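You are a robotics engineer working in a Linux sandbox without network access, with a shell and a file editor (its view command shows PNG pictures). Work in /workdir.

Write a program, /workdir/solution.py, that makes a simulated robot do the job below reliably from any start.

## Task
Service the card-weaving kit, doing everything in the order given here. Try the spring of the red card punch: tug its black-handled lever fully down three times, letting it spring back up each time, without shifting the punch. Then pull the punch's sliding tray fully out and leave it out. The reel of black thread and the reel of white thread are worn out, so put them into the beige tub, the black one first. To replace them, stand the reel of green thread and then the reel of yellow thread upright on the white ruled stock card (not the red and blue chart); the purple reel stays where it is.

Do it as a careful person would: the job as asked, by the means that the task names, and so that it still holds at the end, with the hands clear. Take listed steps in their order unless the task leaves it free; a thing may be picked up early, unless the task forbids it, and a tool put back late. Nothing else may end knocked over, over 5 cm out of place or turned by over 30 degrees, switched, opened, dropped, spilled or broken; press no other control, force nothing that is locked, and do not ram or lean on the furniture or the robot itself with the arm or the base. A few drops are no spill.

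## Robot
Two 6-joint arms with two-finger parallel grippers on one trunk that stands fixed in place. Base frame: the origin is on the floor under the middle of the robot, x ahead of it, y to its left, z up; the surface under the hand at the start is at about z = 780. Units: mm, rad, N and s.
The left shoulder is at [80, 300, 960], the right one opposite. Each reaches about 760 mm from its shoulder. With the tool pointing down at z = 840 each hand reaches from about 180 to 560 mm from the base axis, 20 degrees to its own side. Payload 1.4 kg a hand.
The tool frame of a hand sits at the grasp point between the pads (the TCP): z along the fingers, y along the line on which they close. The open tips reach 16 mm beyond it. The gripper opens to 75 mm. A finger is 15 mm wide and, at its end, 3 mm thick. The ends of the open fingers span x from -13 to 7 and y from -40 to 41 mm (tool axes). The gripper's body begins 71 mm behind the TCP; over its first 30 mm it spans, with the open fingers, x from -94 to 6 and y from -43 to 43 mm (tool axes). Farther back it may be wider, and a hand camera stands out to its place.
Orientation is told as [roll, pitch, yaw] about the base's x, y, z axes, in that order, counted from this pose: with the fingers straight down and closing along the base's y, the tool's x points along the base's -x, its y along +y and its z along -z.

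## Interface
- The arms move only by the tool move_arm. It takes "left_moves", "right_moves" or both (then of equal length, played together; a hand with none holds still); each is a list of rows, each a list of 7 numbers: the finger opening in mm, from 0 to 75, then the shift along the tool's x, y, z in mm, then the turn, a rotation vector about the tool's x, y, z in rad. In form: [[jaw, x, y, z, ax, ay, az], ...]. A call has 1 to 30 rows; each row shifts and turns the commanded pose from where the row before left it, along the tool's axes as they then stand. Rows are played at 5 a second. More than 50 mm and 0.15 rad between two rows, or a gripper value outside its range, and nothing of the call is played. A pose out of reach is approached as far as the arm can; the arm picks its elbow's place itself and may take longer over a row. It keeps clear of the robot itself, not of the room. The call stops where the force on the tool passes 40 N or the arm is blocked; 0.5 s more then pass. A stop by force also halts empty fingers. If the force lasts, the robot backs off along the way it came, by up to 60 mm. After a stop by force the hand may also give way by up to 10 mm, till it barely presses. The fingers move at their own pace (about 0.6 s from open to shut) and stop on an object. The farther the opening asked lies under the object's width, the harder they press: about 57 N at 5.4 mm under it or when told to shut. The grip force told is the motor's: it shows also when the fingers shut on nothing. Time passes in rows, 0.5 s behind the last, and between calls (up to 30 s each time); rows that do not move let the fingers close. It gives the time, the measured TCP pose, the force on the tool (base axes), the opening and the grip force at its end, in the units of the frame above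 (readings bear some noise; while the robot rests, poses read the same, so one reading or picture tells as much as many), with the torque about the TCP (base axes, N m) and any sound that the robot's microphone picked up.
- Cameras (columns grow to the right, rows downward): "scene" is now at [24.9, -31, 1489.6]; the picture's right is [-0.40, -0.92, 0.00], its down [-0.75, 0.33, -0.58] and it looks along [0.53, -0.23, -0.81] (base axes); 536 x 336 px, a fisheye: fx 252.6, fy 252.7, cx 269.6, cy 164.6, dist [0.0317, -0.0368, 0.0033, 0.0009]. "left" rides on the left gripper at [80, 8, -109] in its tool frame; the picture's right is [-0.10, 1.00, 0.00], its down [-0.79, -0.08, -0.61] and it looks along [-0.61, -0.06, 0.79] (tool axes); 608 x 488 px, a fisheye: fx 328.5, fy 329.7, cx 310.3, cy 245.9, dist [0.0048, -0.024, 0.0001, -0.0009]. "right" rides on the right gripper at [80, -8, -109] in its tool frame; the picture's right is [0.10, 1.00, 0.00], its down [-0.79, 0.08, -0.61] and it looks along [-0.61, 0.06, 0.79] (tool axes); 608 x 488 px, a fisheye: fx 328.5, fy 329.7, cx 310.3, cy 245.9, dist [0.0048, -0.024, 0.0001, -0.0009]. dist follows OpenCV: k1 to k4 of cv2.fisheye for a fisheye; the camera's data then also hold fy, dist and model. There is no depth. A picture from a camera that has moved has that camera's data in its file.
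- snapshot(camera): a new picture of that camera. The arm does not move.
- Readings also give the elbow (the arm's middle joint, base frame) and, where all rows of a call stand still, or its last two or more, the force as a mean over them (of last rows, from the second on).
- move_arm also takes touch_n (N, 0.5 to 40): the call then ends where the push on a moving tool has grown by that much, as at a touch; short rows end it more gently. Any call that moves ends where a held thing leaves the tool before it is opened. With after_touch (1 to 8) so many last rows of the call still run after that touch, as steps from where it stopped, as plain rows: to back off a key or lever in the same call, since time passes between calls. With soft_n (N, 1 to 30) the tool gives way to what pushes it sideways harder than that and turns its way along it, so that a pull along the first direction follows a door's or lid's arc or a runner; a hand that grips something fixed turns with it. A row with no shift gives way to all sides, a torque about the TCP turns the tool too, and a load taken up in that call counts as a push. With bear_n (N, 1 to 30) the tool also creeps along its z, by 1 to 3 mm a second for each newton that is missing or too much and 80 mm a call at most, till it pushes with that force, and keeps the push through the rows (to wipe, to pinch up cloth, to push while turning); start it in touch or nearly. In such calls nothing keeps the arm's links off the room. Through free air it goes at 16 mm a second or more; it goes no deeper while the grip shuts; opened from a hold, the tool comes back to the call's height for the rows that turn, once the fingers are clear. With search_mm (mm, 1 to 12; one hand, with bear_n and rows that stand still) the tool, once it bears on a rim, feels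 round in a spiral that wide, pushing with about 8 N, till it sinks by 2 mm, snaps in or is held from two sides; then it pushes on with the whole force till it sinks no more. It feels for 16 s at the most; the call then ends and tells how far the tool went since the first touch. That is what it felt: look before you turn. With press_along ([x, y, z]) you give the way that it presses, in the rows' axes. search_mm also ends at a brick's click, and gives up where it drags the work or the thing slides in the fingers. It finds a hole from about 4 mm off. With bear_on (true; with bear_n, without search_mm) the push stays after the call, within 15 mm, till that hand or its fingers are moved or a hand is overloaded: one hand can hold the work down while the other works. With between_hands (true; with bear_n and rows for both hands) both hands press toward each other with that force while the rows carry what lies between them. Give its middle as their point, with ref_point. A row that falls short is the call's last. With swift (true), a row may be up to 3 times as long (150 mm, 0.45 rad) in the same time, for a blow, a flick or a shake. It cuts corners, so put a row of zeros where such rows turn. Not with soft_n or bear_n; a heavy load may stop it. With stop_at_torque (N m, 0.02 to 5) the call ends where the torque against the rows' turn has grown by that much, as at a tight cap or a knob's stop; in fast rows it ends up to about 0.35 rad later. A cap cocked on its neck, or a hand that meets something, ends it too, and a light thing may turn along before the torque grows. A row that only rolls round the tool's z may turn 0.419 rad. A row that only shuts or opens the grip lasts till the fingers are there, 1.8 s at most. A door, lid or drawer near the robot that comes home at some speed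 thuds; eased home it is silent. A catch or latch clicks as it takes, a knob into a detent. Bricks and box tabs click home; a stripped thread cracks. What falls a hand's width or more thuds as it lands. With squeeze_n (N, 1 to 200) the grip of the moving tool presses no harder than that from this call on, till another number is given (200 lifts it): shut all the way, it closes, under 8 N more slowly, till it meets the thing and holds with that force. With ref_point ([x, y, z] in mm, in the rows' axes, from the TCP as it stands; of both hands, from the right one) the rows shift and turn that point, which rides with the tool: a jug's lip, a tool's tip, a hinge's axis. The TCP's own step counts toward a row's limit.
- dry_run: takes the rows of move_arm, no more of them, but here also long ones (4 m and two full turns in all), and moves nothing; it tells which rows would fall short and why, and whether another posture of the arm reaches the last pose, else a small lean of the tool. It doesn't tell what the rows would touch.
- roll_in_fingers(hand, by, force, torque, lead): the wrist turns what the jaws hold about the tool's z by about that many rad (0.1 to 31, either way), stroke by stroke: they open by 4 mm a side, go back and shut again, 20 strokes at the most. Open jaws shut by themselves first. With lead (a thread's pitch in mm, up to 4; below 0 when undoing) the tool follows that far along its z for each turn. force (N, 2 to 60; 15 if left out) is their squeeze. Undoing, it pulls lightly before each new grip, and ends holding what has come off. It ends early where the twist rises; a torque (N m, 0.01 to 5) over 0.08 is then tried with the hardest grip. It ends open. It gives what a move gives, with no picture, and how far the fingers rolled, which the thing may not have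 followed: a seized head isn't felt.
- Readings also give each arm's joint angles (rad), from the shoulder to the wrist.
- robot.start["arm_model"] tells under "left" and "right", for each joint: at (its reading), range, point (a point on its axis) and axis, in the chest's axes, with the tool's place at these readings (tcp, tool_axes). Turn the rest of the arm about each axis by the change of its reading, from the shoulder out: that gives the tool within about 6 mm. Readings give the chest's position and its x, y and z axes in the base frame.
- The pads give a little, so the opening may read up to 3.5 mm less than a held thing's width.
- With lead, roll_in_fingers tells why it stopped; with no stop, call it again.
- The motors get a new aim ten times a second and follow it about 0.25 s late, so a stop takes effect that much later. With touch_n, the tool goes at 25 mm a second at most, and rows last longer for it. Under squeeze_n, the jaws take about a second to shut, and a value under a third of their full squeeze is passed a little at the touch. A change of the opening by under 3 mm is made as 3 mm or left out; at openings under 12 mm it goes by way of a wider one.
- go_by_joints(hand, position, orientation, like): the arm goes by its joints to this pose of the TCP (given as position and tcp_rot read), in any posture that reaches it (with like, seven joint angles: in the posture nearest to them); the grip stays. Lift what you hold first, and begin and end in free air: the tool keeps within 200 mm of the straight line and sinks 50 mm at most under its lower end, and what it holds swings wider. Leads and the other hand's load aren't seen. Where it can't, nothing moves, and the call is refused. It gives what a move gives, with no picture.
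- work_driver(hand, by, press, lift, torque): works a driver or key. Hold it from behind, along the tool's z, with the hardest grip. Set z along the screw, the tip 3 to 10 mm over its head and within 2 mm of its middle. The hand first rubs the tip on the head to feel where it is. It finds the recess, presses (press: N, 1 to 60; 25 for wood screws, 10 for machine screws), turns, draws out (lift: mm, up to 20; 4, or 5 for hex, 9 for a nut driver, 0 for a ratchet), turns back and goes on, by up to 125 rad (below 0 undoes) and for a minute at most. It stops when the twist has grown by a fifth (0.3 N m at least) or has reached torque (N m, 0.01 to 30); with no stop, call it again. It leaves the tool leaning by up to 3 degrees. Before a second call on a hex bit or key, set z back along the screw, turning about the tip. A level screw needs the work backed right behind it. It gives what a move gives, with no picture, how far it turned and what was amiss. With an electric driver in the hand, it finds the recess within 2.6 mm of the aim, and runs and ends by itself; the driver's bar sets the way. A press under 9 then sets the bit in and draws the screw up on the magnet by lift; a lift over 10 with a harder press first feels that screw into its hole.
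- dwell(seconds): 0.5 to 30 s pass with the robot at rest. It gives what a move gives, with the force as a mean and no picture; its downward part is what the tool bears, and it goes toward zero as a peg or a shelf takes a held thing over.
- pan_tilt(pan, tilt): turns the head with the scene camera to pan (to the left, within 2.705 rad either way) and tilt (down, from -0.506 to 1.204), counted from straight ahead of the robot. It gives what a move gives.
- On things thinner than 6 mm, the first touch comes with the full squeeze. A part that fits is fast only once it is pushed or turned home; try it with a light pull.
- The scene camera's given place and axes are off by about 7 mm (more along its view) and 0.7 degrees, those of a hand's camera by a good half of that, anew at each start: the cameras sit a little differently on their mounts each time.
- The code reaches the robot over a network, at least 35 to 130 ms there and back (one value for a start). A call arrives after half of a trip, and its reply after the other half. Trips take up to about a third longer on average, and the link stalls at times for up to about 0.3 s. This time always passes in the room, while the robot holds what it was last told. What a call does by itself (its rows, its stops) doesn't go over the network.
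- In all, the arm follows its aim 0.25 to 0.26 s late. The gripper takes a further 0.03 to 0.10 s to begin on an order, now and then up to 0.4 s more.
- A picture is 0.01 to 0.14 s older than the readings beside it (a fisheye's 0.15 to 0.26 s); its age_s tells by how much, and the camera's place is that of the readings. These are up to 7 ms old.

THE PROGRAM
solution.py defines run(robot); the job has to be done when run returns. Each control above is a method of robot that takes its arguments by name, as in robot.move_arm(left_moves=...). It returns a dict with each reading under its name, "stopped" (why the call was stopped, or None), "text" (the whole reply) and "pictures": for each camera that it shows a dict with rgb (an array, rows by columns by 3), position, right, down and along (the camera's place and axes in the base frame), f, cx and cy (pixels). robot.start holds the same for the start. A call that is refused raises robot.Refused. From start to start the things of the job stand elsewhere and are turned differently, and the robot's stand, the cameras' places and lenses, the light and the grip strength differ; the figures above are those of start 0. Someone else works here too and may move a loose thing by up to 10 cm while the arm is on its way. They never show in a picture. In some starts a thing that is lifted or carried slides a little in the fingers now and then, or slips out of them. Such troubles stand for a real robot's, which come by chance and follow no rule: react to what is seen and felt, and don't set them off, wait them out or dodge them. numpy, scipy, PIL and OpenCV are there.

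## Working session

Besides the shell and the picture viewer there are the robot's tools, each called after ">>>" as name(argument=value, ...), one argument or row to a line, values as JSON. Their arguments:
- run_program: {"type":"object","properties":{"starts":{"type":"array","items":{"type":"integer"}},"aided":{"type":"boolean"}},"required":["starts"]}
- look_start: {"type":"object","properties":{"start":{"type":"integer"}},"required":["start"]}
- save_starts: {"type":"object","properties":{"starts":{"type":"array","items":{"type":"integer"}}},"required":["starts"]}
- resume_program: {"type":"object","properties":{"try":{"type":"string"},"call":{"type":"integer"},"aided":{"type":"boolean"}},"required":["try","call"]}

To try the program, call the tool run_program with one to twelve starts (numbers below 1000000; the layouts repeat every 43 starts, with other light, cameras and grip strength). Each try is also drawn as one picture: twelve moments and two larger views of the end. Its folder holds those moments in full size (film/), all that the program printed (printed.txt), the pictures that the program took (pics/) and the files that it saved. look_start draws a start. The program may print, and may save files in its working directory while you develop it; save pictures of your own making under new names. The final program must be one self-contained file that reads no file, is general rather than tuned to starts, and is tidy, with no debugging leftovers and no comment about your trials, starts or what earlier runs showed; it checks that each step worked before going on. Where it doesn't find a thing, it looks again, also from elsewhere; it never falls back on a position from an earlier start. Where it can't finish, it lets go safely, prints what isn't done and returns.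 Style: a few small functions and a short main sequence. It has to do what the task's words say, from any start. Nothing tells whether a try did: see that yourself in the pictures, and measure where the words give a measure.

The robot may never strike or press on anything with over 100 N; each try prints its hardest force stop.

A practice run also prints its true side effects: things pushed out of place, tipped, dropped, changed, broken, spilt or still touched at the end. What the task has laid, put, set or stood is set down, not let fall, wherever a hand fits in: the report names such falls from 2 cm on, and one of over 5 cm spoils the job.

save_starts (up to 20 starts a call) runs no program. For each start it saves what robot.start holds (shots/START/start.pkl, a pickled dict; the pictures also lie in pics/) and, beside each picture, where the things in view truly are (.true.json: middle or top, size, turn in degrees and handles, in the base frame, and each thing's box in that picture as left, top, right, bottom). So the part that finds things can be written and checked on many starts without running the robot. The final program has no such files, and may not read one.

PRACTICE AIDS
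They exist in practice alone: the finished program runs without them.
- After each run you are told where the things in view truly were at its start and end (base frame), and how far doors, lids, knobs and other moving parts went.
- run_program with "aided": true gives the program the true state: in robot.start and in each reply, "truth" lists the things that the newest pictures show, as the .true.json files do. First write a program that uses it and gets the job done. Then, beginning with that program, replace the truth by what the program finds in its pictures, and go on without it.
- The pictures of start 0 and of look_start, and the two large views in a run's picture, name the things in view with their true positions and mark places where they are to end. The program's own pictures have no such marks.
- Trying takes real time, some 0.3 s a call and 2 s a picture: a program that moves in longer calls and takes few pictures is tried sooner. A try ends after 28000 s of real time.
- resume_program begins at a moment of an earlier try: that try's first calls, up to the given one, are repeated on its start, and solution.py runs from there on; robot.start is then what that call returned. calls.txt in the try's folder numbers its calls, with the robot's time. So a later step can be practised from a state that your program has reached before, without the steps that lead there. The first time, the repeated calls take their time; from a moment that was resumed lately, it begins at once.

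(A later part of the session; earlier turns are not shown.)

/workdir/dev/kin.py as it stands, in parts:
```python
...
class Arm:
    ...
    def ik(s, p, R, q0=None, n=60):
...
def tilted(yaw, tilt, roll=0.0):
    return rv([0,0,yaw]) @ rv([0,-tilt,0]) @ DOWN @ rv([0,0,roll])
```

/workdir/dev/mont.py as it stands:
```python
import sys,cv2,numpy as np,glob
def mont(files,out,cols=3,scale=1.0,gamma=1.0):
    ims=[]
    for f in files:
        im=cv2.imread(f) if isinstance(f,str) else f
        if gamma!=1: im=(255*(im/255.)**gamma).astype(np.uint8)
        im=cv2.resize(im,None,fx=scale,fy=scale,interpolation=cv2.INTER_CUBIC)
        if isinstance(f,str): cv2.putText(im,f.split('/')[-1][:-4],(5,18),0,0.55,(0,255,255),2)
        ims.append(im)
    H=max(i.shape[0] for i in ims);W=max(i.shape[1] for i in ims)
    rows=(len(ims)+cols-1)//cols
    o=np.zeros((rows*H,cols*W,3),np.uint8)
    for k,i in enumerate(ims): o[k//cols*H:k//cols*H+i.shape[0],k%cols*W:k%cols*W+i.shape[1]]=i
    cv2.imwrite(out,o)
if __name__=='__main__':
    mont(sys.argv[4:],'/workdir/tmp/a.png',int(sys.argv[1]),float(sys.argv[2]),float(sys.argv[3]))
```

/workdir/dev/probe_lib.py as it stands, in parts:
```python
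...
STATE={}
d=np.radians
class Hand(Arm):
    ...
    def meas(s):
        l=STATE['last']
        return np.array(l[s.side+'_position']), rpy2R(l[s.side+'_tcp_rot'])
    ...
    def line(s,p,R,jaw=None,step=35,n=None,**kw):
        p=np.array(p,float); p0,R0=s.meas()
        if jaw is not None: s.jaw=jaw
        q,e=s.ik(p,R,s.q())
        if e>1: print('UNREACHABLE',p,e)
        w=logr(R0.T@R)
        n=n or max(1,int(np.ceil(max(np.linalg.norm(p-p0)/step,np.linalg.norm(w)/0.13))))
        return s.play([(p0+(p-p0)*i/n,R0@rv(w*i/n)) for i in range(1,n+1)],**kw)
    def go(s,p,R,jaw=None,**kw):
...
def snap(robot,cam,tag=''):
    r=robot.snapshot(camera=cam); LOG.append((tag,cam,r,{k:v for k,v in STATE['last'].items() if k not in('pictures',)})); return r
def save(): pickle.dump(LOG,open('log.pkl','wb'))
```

```bash
cd /workdir/runs/005_start0/pics; ls *.png; head -12 ../printed.txt; python3 - <<'EOF'
import sys; sys.path.insert(0,'/workdir/dev')
from mont import *
fs=sorted(glob.glob('*_scene.png'))[1:]
fl=sorted(glob.glob('*_left.png'))[1:4]
mont([cv2.resize(cv2.imread(f)[20:264,150:454],None,fx=2,fy=2,interpolation=cv2.INTER_CUBIC) for f in fs]+fl,'/workdir/tmp/a.png',3,1,0.7)
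fl=sorted(glob.glob('*_left.png'))[4:]
mont(fl,'/workdir/tmp/b.png',3,1,0.8)
EOF
```

```text
000_left.png
000_right.png
000_scene.png
005_scene.png
006_scene.png
008_scene.png
011_left.png
014_left.png
015_left.png
019_left.png
021_left.png
023_left.png
025_left.png
028_left.png
030_left.png
032_left.png
034_left.png
037_left.png
040_right.png
043_right.png
045_right.png
047_right.png
049_right.png
052_right.png
054_right.png
right cmd [ 399.999 -300.     979.999] err [ 0.101  1.1   -4.099] [-0.169  0.604 -0.029] F [-2.0, -0.2, -3.9] w 74.9 None t 2.5
right cmd [ 520.  -50. 1200.] err [-0.2 -2.2 -0.4] [-0.319  0.205  0.007] F [5.0, 3.8, 3.4] w 0.0 None t 7.1
UNREACHABLE [ 520.  -50. 1200.] 536.9404747073138
right cmd [ 519.988  -50.007 1199.998] err [-2.888  0.507  5.302] [ 0.235 -1.06   0.009] F [0.9, -0.3, -0.4] w 40.0 None t 10.5
UNREACHABLE [ 450. -100. 1000.] 12.94070186763954
left cmd [399.999 300.    979.999] err [-0.099  0.9   -4.499] [ 0.285  1.062 -0.182] F [-1.5, 0.6, -3.8] w 74.9 None t 11.8
left cmd [ 430.     130.    1000.001] err [-2.8    2.7    6.499] [ 0.307 -0.935  0.631] F [-6.3, 0.1, -3.4] w 74.9 None t 15.0
left cmd [ 430.  130. 1060.] err [ 0.2 -1.8  1.1] [ 0.091 -0.517 -0.257] F [-6.3, -1.0, -2.8] w 74.9 None t 16.1
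UNREACHABLE [ 450. -100. 1000.] 12.940701867639767
right cmd [ 419.997 -300.002  999.998] err [-0.997  0.702  3.102] [-0.282 -0.083 -0.222] F [-4.5, 0.2, -2.8] w 74.9 None t 19.0
left cmd [ 450.  200. 1020.] err [ 3.4 -2.  -6. ] [-0.633  1.197 -0.446] F [4.3, 1.1, 2.2] w 74.9 None t 21.6
left cmd [599.991 200.    949.996] err [-3.391  1.4    9.304] [ 0.303 -0.711  0.38 ] F [1.2, 0.1, 1.9] w 74.9 None t 23.3
```

View /workdir/tmp/a.png

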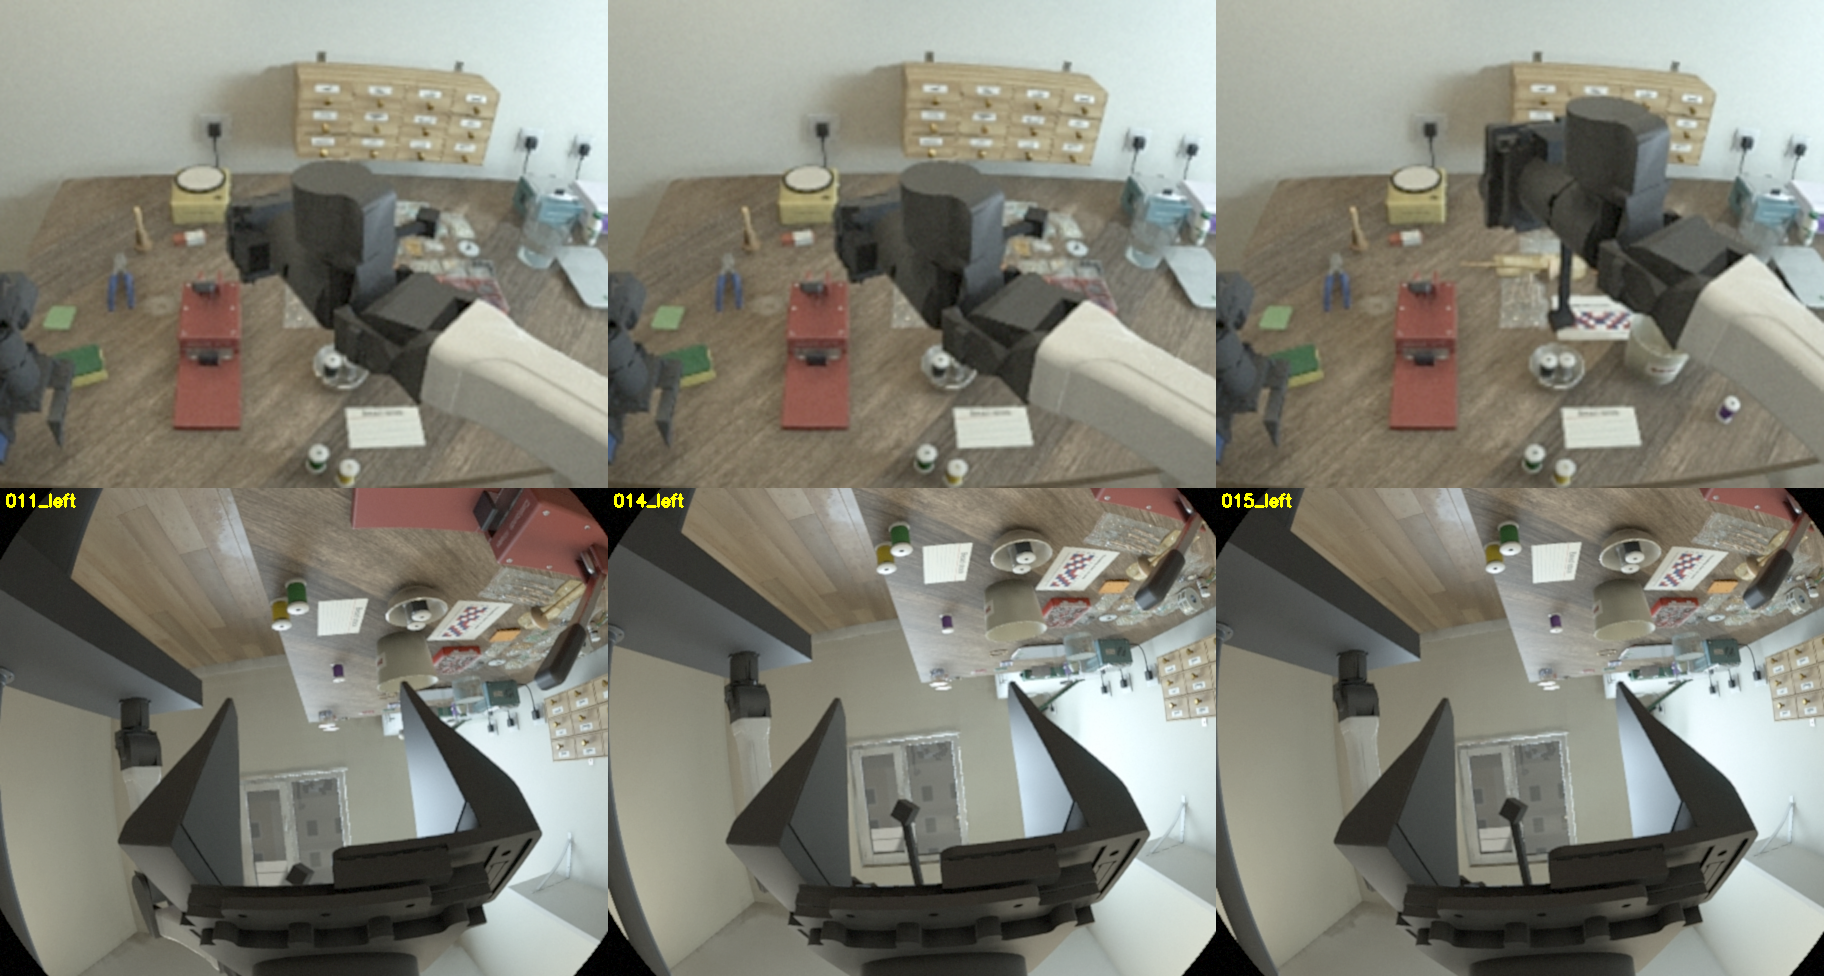

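View /workdir/tmp/b.png

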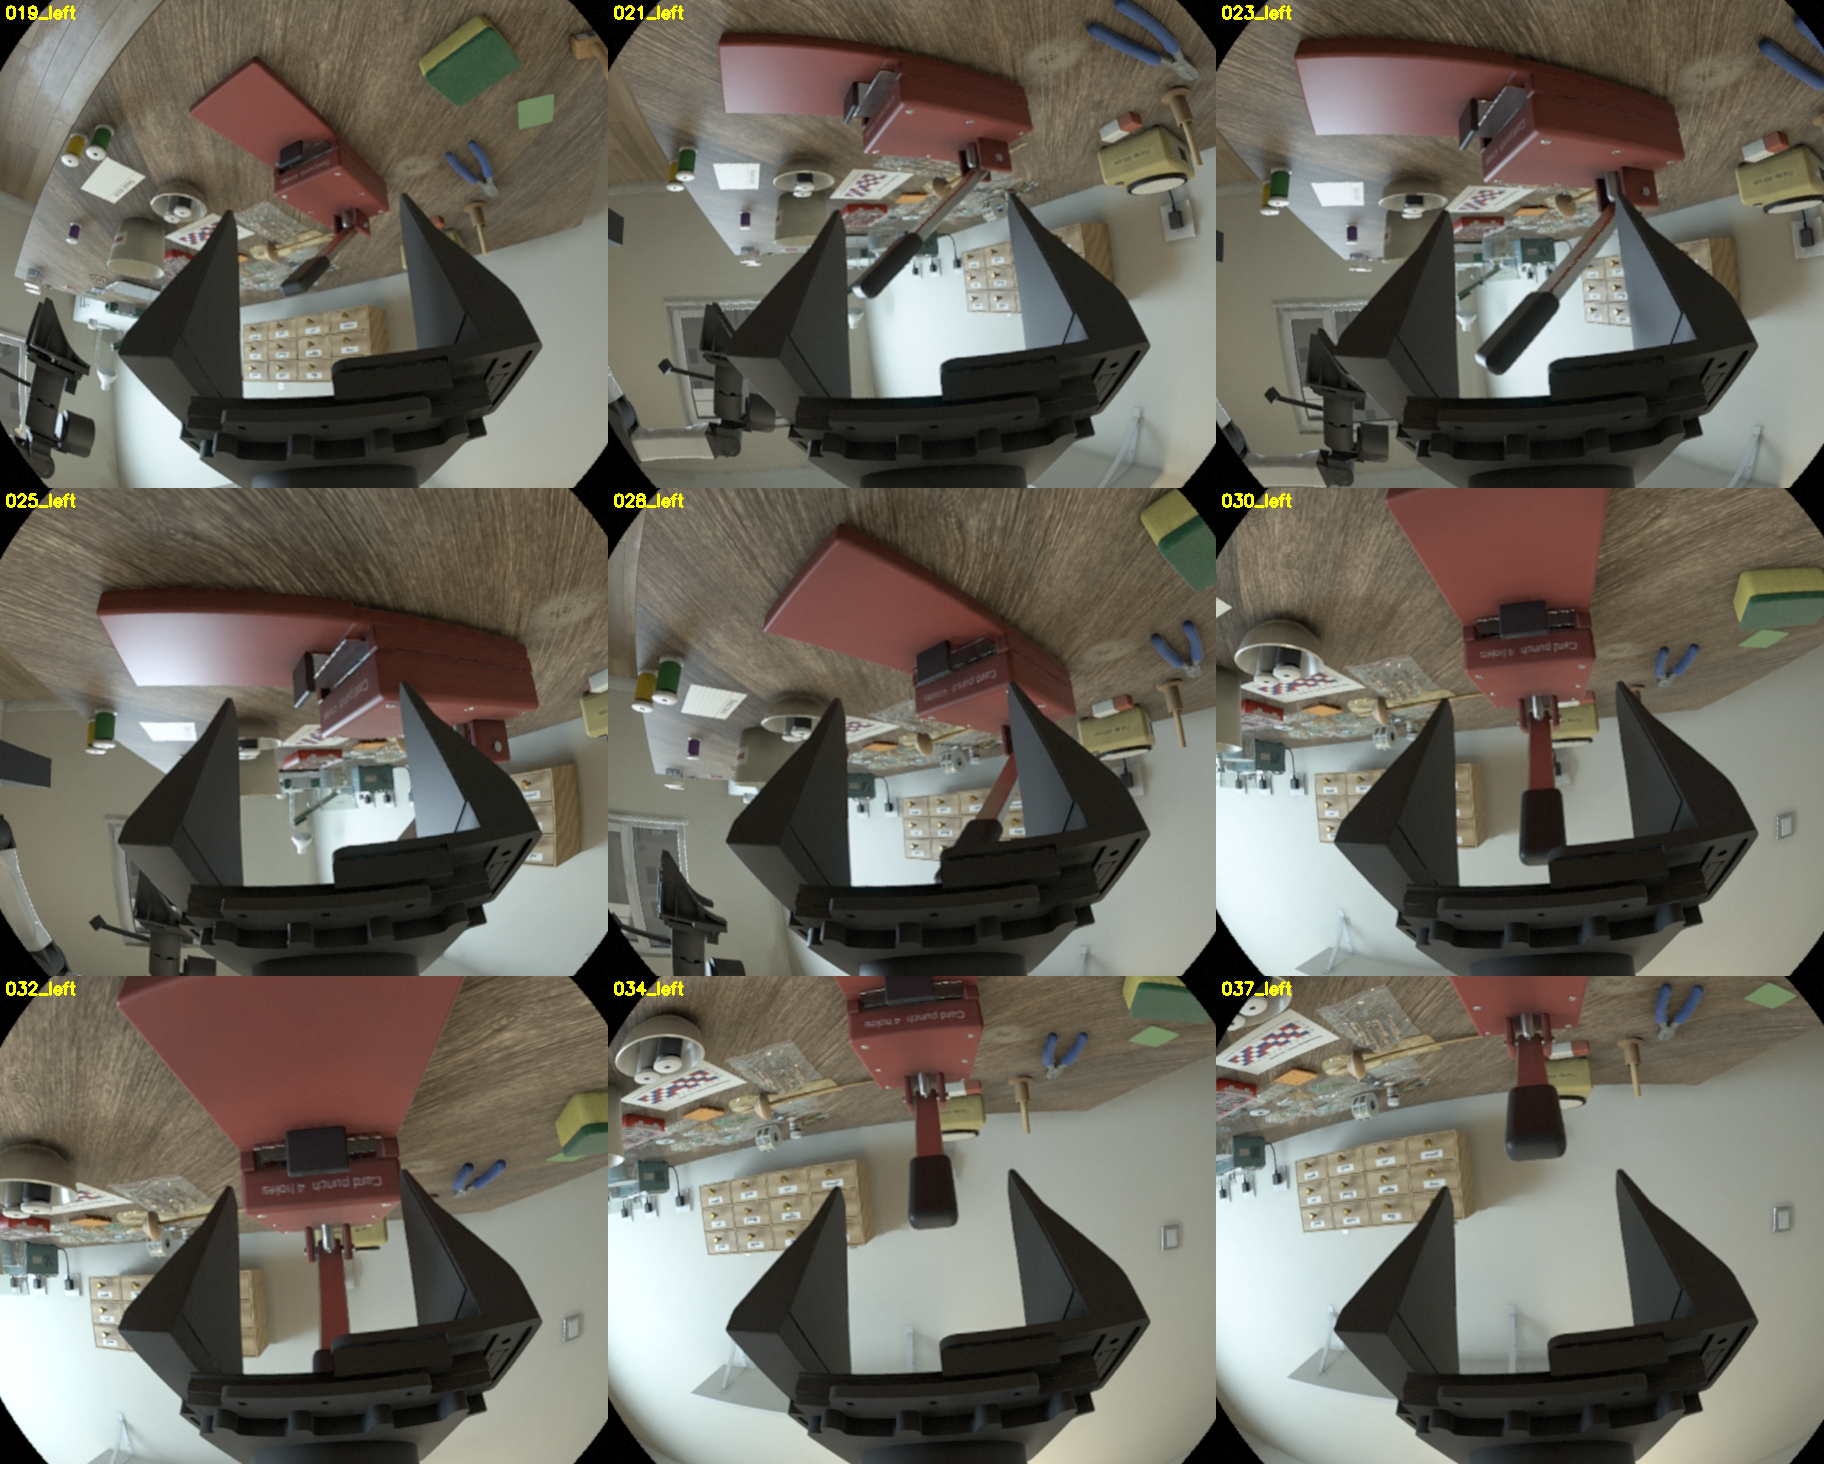

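```bash
cd /workdir/dev; cat > cam.py <<'EOF'
import numpy as np, cv2
class Cam:
    def __init__(s,pic):
        s.rgb=pic['rgb']; s.p=np.array(pic['position'],float)
        R=np.array([pic['right'],pic['down'],pic['along']],float).T
        u,_,vt=np.linalg.svd(R); s.R=u@vt
        s.f=np.array([pic['f'],pic.get('fy',pic['f'])]); s.c=np.array([pic['cx'],pic['cy']]); s.k=np.array(pic.get('dist',[0,0,0,0]),float)
    def proj_cam(s,X):
        r=np.hypot(X[...,0],X[...,1])+1e-9; th=np.arctan2(r,X[...,2]); t2=th*th
        td=th*(1+t2*(s.k[0]+t2*(s.k[1]+t2*(s.k[2]+t2*s.k[3]))))
        return X[...,:2]*(td/r)[...,None]*s.f+s.c
    def proj(s,P): return s.proj_cam((np.asarray(P,float)-s.p)@s.R)
    def ray_cam(s,uv):
        m=(np.asarray(uv,float)-s.c)/s.f; td=np.linalg.norm(m,axis=-1)+1e-9; th=td.copy()
        for _ in range(12):
            t2=th*th; th=td/(1+t2*(s.k[0]+t2*(s.k[1]+t2*(s.k[2]+t2*s.k[3]))))
        return np.concatenate([m*(np.sin(th)/td)[...,None],np.cos(th)[...,None]],-1)
    def ray(s,uv): return s.ray_cam(uv)@s.R.T
    def hit(s,uv,z):
        r=s.ray(uv); return s.p+r*((z-s.p[2])/r[...,2])[...,None]
EOF
python3 - <<'EOF'
from cam import *; from mont import mont
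import pickle
L=pickle.load(open('../runs/005_start0/log.pkl','rb'))
ims=[]
def box(c,im,lo,hi,col):
    import itertools
    V=np.array(list(itertools.product(*zip(lo,hi))),float)
    for i in range(8):
        for j in range(i):
            if (V[i]!=V[j]).sum()==1:
                cv2.polylines(im,[c.proj(np.linspace(V[i],V[j],10)).astype(np.int32)],False,col,1)
def circ(c,im,p,r,col):
    a=np.linspace(0,6.2832,40); cv2.polylines(im,[c.proj(np.array(p)+r*np.c_[np.cos(a),np.sin(a),0*a]).astype(np.int32)],False,col,1)
for i,(tag,cam,r,st) in enumerate(L):
    c=Cam(r['pictures'][cam]); im=c.rgb[:,:,::-1].copy()
    box(c,im,(480,5,780),(780,115,792),(0,255,0))
    for p in [(590,-154,827),(590,-186,827),(414,-112,823),(387,-155,823),(480,-470,823)]: circ(c,im,p,14,(255,0,255))
    circ(c,im,(609,-359,875),62,(0,255,255));circ(c,im,(590,-170,813),48,(0,255,255))
    for p in [(637,60,969),(605,60,816),(750,60,863)]: cv2.circle(im,tuple(c.proj(p).astype(int)),3,(255,255,0),-1)
    cv2.putText(im,f'{i} {cam}',(5,20),0,.6,(0,255,255),2)
    ims.append(im)
mont([ims[i] for i in (6,7,11,15,16,17,18,19,2)],'../tmp/a.png',3,1,0.8)
a=cv2.imread('../runs/005_start0/pics/019_left.png')[280:488,0:130]
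b=cv2.imread('../runs/005_start0/pics/023_left.png')[280:488,30:200]
c=cv2.imread('../runs/005_start0/pics/025_left.png')[90:298,270:420]
e=cv2.imread('../runs/005_start0/pics/021_left.png')[20:228,210:360]
mont([np.hstack([a,b,c,e])[::-1,::-1]],'../tmp/b.png',1,3.2,0.55)
EOF
```

```text
(no output)
```

View /workdir/tmp/a.png

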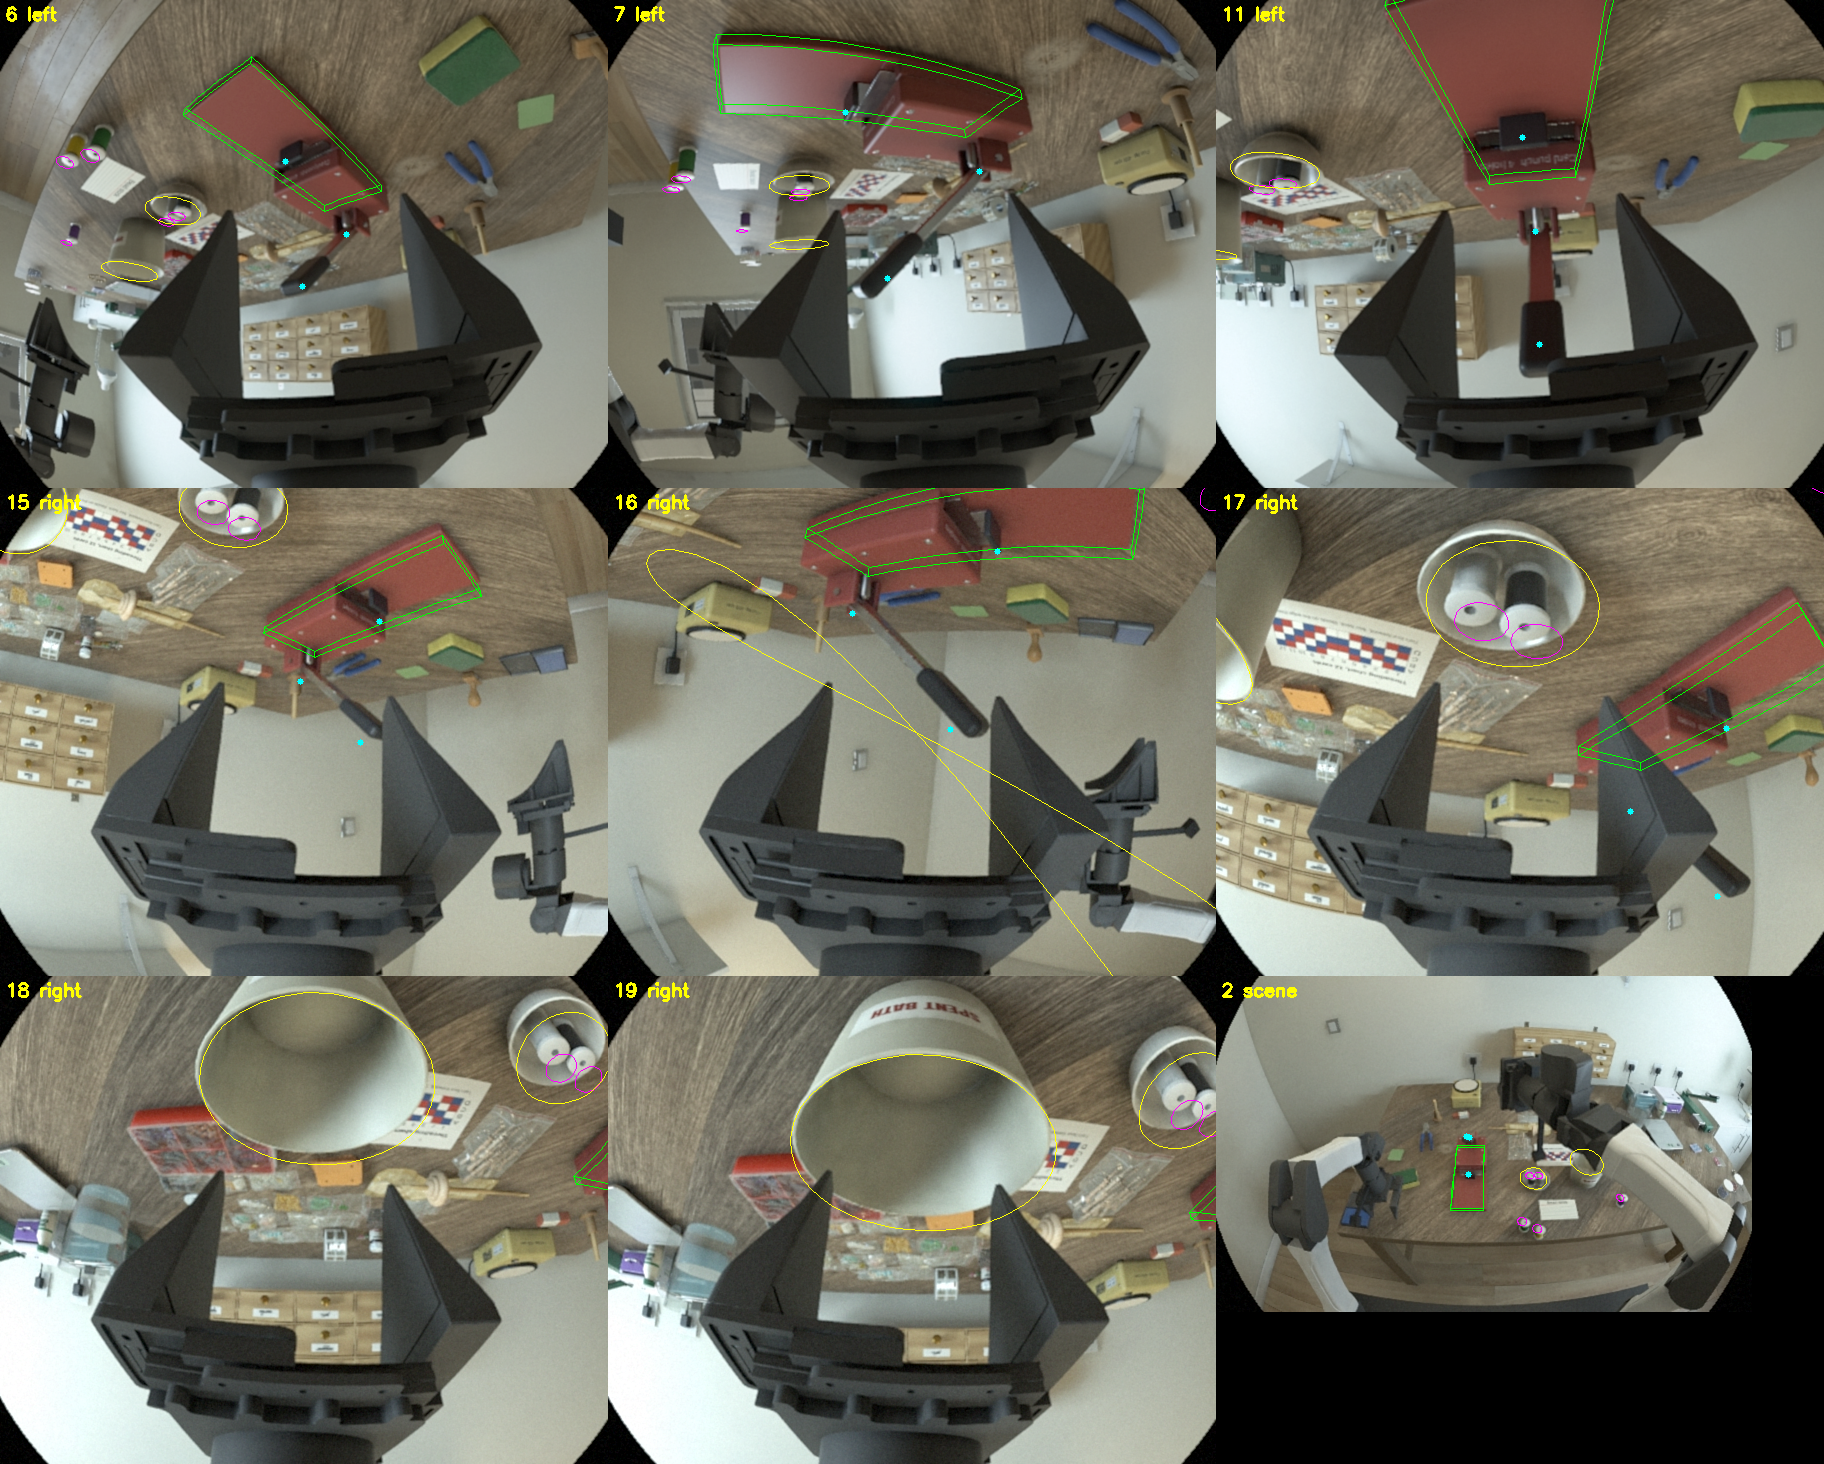

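View /workdir/tmp/b.png

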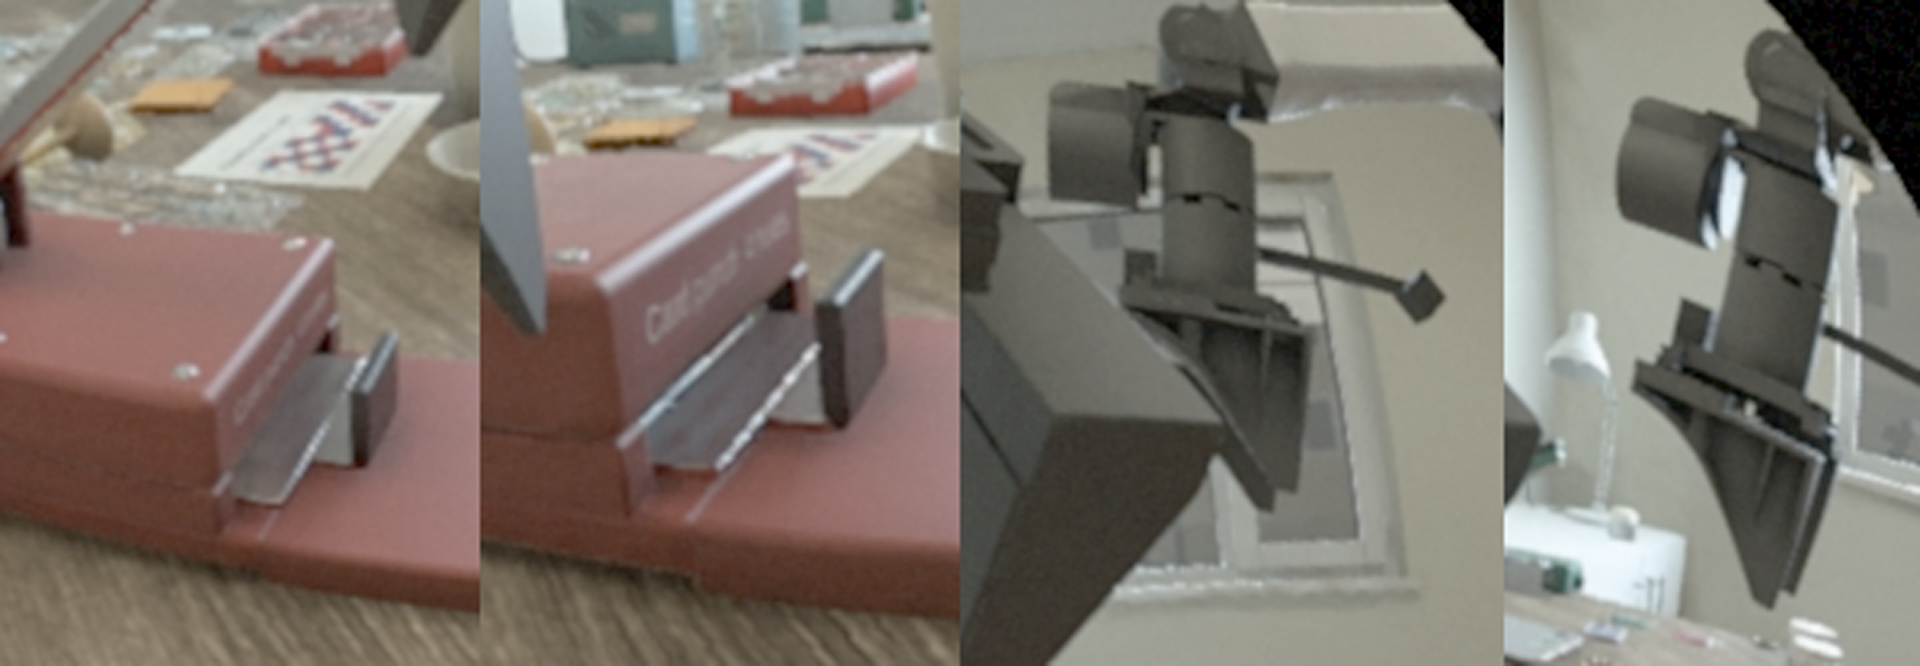

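```bash
cd /workdir/dev; cat > p3.py <<'EOF'
def run(robot):
    L=Hand(robot,'left');R=Hand(robot,'right')
    robot.pan_tilt(pan=0,tilt=0.9)
    T={t['name']:t for t in robot.start['truth']} if isinstance(robot.start['truth'],list) else {t['name']:t for t in robot.start['truth']['things']}
    rng=np.random.default_rng(1)
    L.line(L.meas()[0]+[-20,0,90],tilted(0,d(5)));R.line(R.meas()[0]+[-20,0,90],tilted(0,d(5)))
    snap(robot,'scene')
    for H,lo,hi,N in ((R,(350,-480,930),(680,-60,1000),26),(L,(330,-20,900),(500,330,1000),12)):
        n=0
        while n<N:
            p=rng.uniform(lo,hi)
            rad=np.arctan2(p[1]-H.pt[0][1],p[0]-60)
            Rr=tilted(rad+d(rng.uniform(-45,45)),d(rng.uniform(0,50)),d(rng.uniform(-40,40)))
            q,e=H.ik(p,Rr,H.at)
            if e>0.5 or q[2]<0.3 or abs(q[3])>1.45: continue
            if p[2]+109*-Rr[2,2]+80*Rr[2,0]<925: continue
            n+=1
            H.go(p,Rr); STATE['last']=robot.dwell(seconds=0.5); snap(robot,H.side)
        H.go([380,H.pt[0][1],980],tilted(0,d(5)))
    R.go([520,-300,1150],tilted(0,d(90)))
    for j in (75,50,30,10,0):
        R.line(*R.meas(),jaw=j,n=3);STATE['last']=robot.dwell(seconds=0.5); snap(robot,'right','finger')
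    save()
EOF
cat kin.py probe_lib.py p3.py > ../solution.py
python3 -c "
import json
S={}
for s in range(33):
    for c in ['scene','left','right']:
        for t in json.load(open(f'../shots/{s}/pics/000_{c}.true.json'))['things']:
            if 'size' in t: S.setdefault(t['name'],set()).add((tuple(t['size']),tuple(t['foot_top_z'])))
for k,v in S.items(): print(k,v)
"
```

```text
thread spool {((28.0, 28.0, 43.0), (784.0, 827.0)), ((28.0, 28.0, 43.0), (780.0, 823.0))}
waste tub {((124.0, 121.0, 95.0), (780.0, 875.0)), ((124.0, 121.0, 95.0), (780.0, 876.0))}
pasteboard stock card {((127.0, 76.0, 1.0), (780.0, 781.0))}
ink pad {((110.0, 144.0, 16.0), (780.0, 796.0))}
bead dish {((96.0, 94.0, 33.0), (780.0, 813.0))}
rubber stamp {((62.0, 32.0, 78.0), (780.0, 858.0))}
green card blank {((58.0, 61.0, 1.0), (780.0, 781.0))}
card punch {((110.0, 300.0, 95.0), (780.0, 875.0))}
red bead box {((152.0, 102.0, 24.0), (780.0, 804.0))}
lace bobbin bag {((102.0, 145.0, 17.0), (780.0, 797.0))}
weaving card {((58.0, 61.0, 1.0), (787.0, 788.0)), ((58.0, 61.0, 1.0), (789.0, 790.0))}
```

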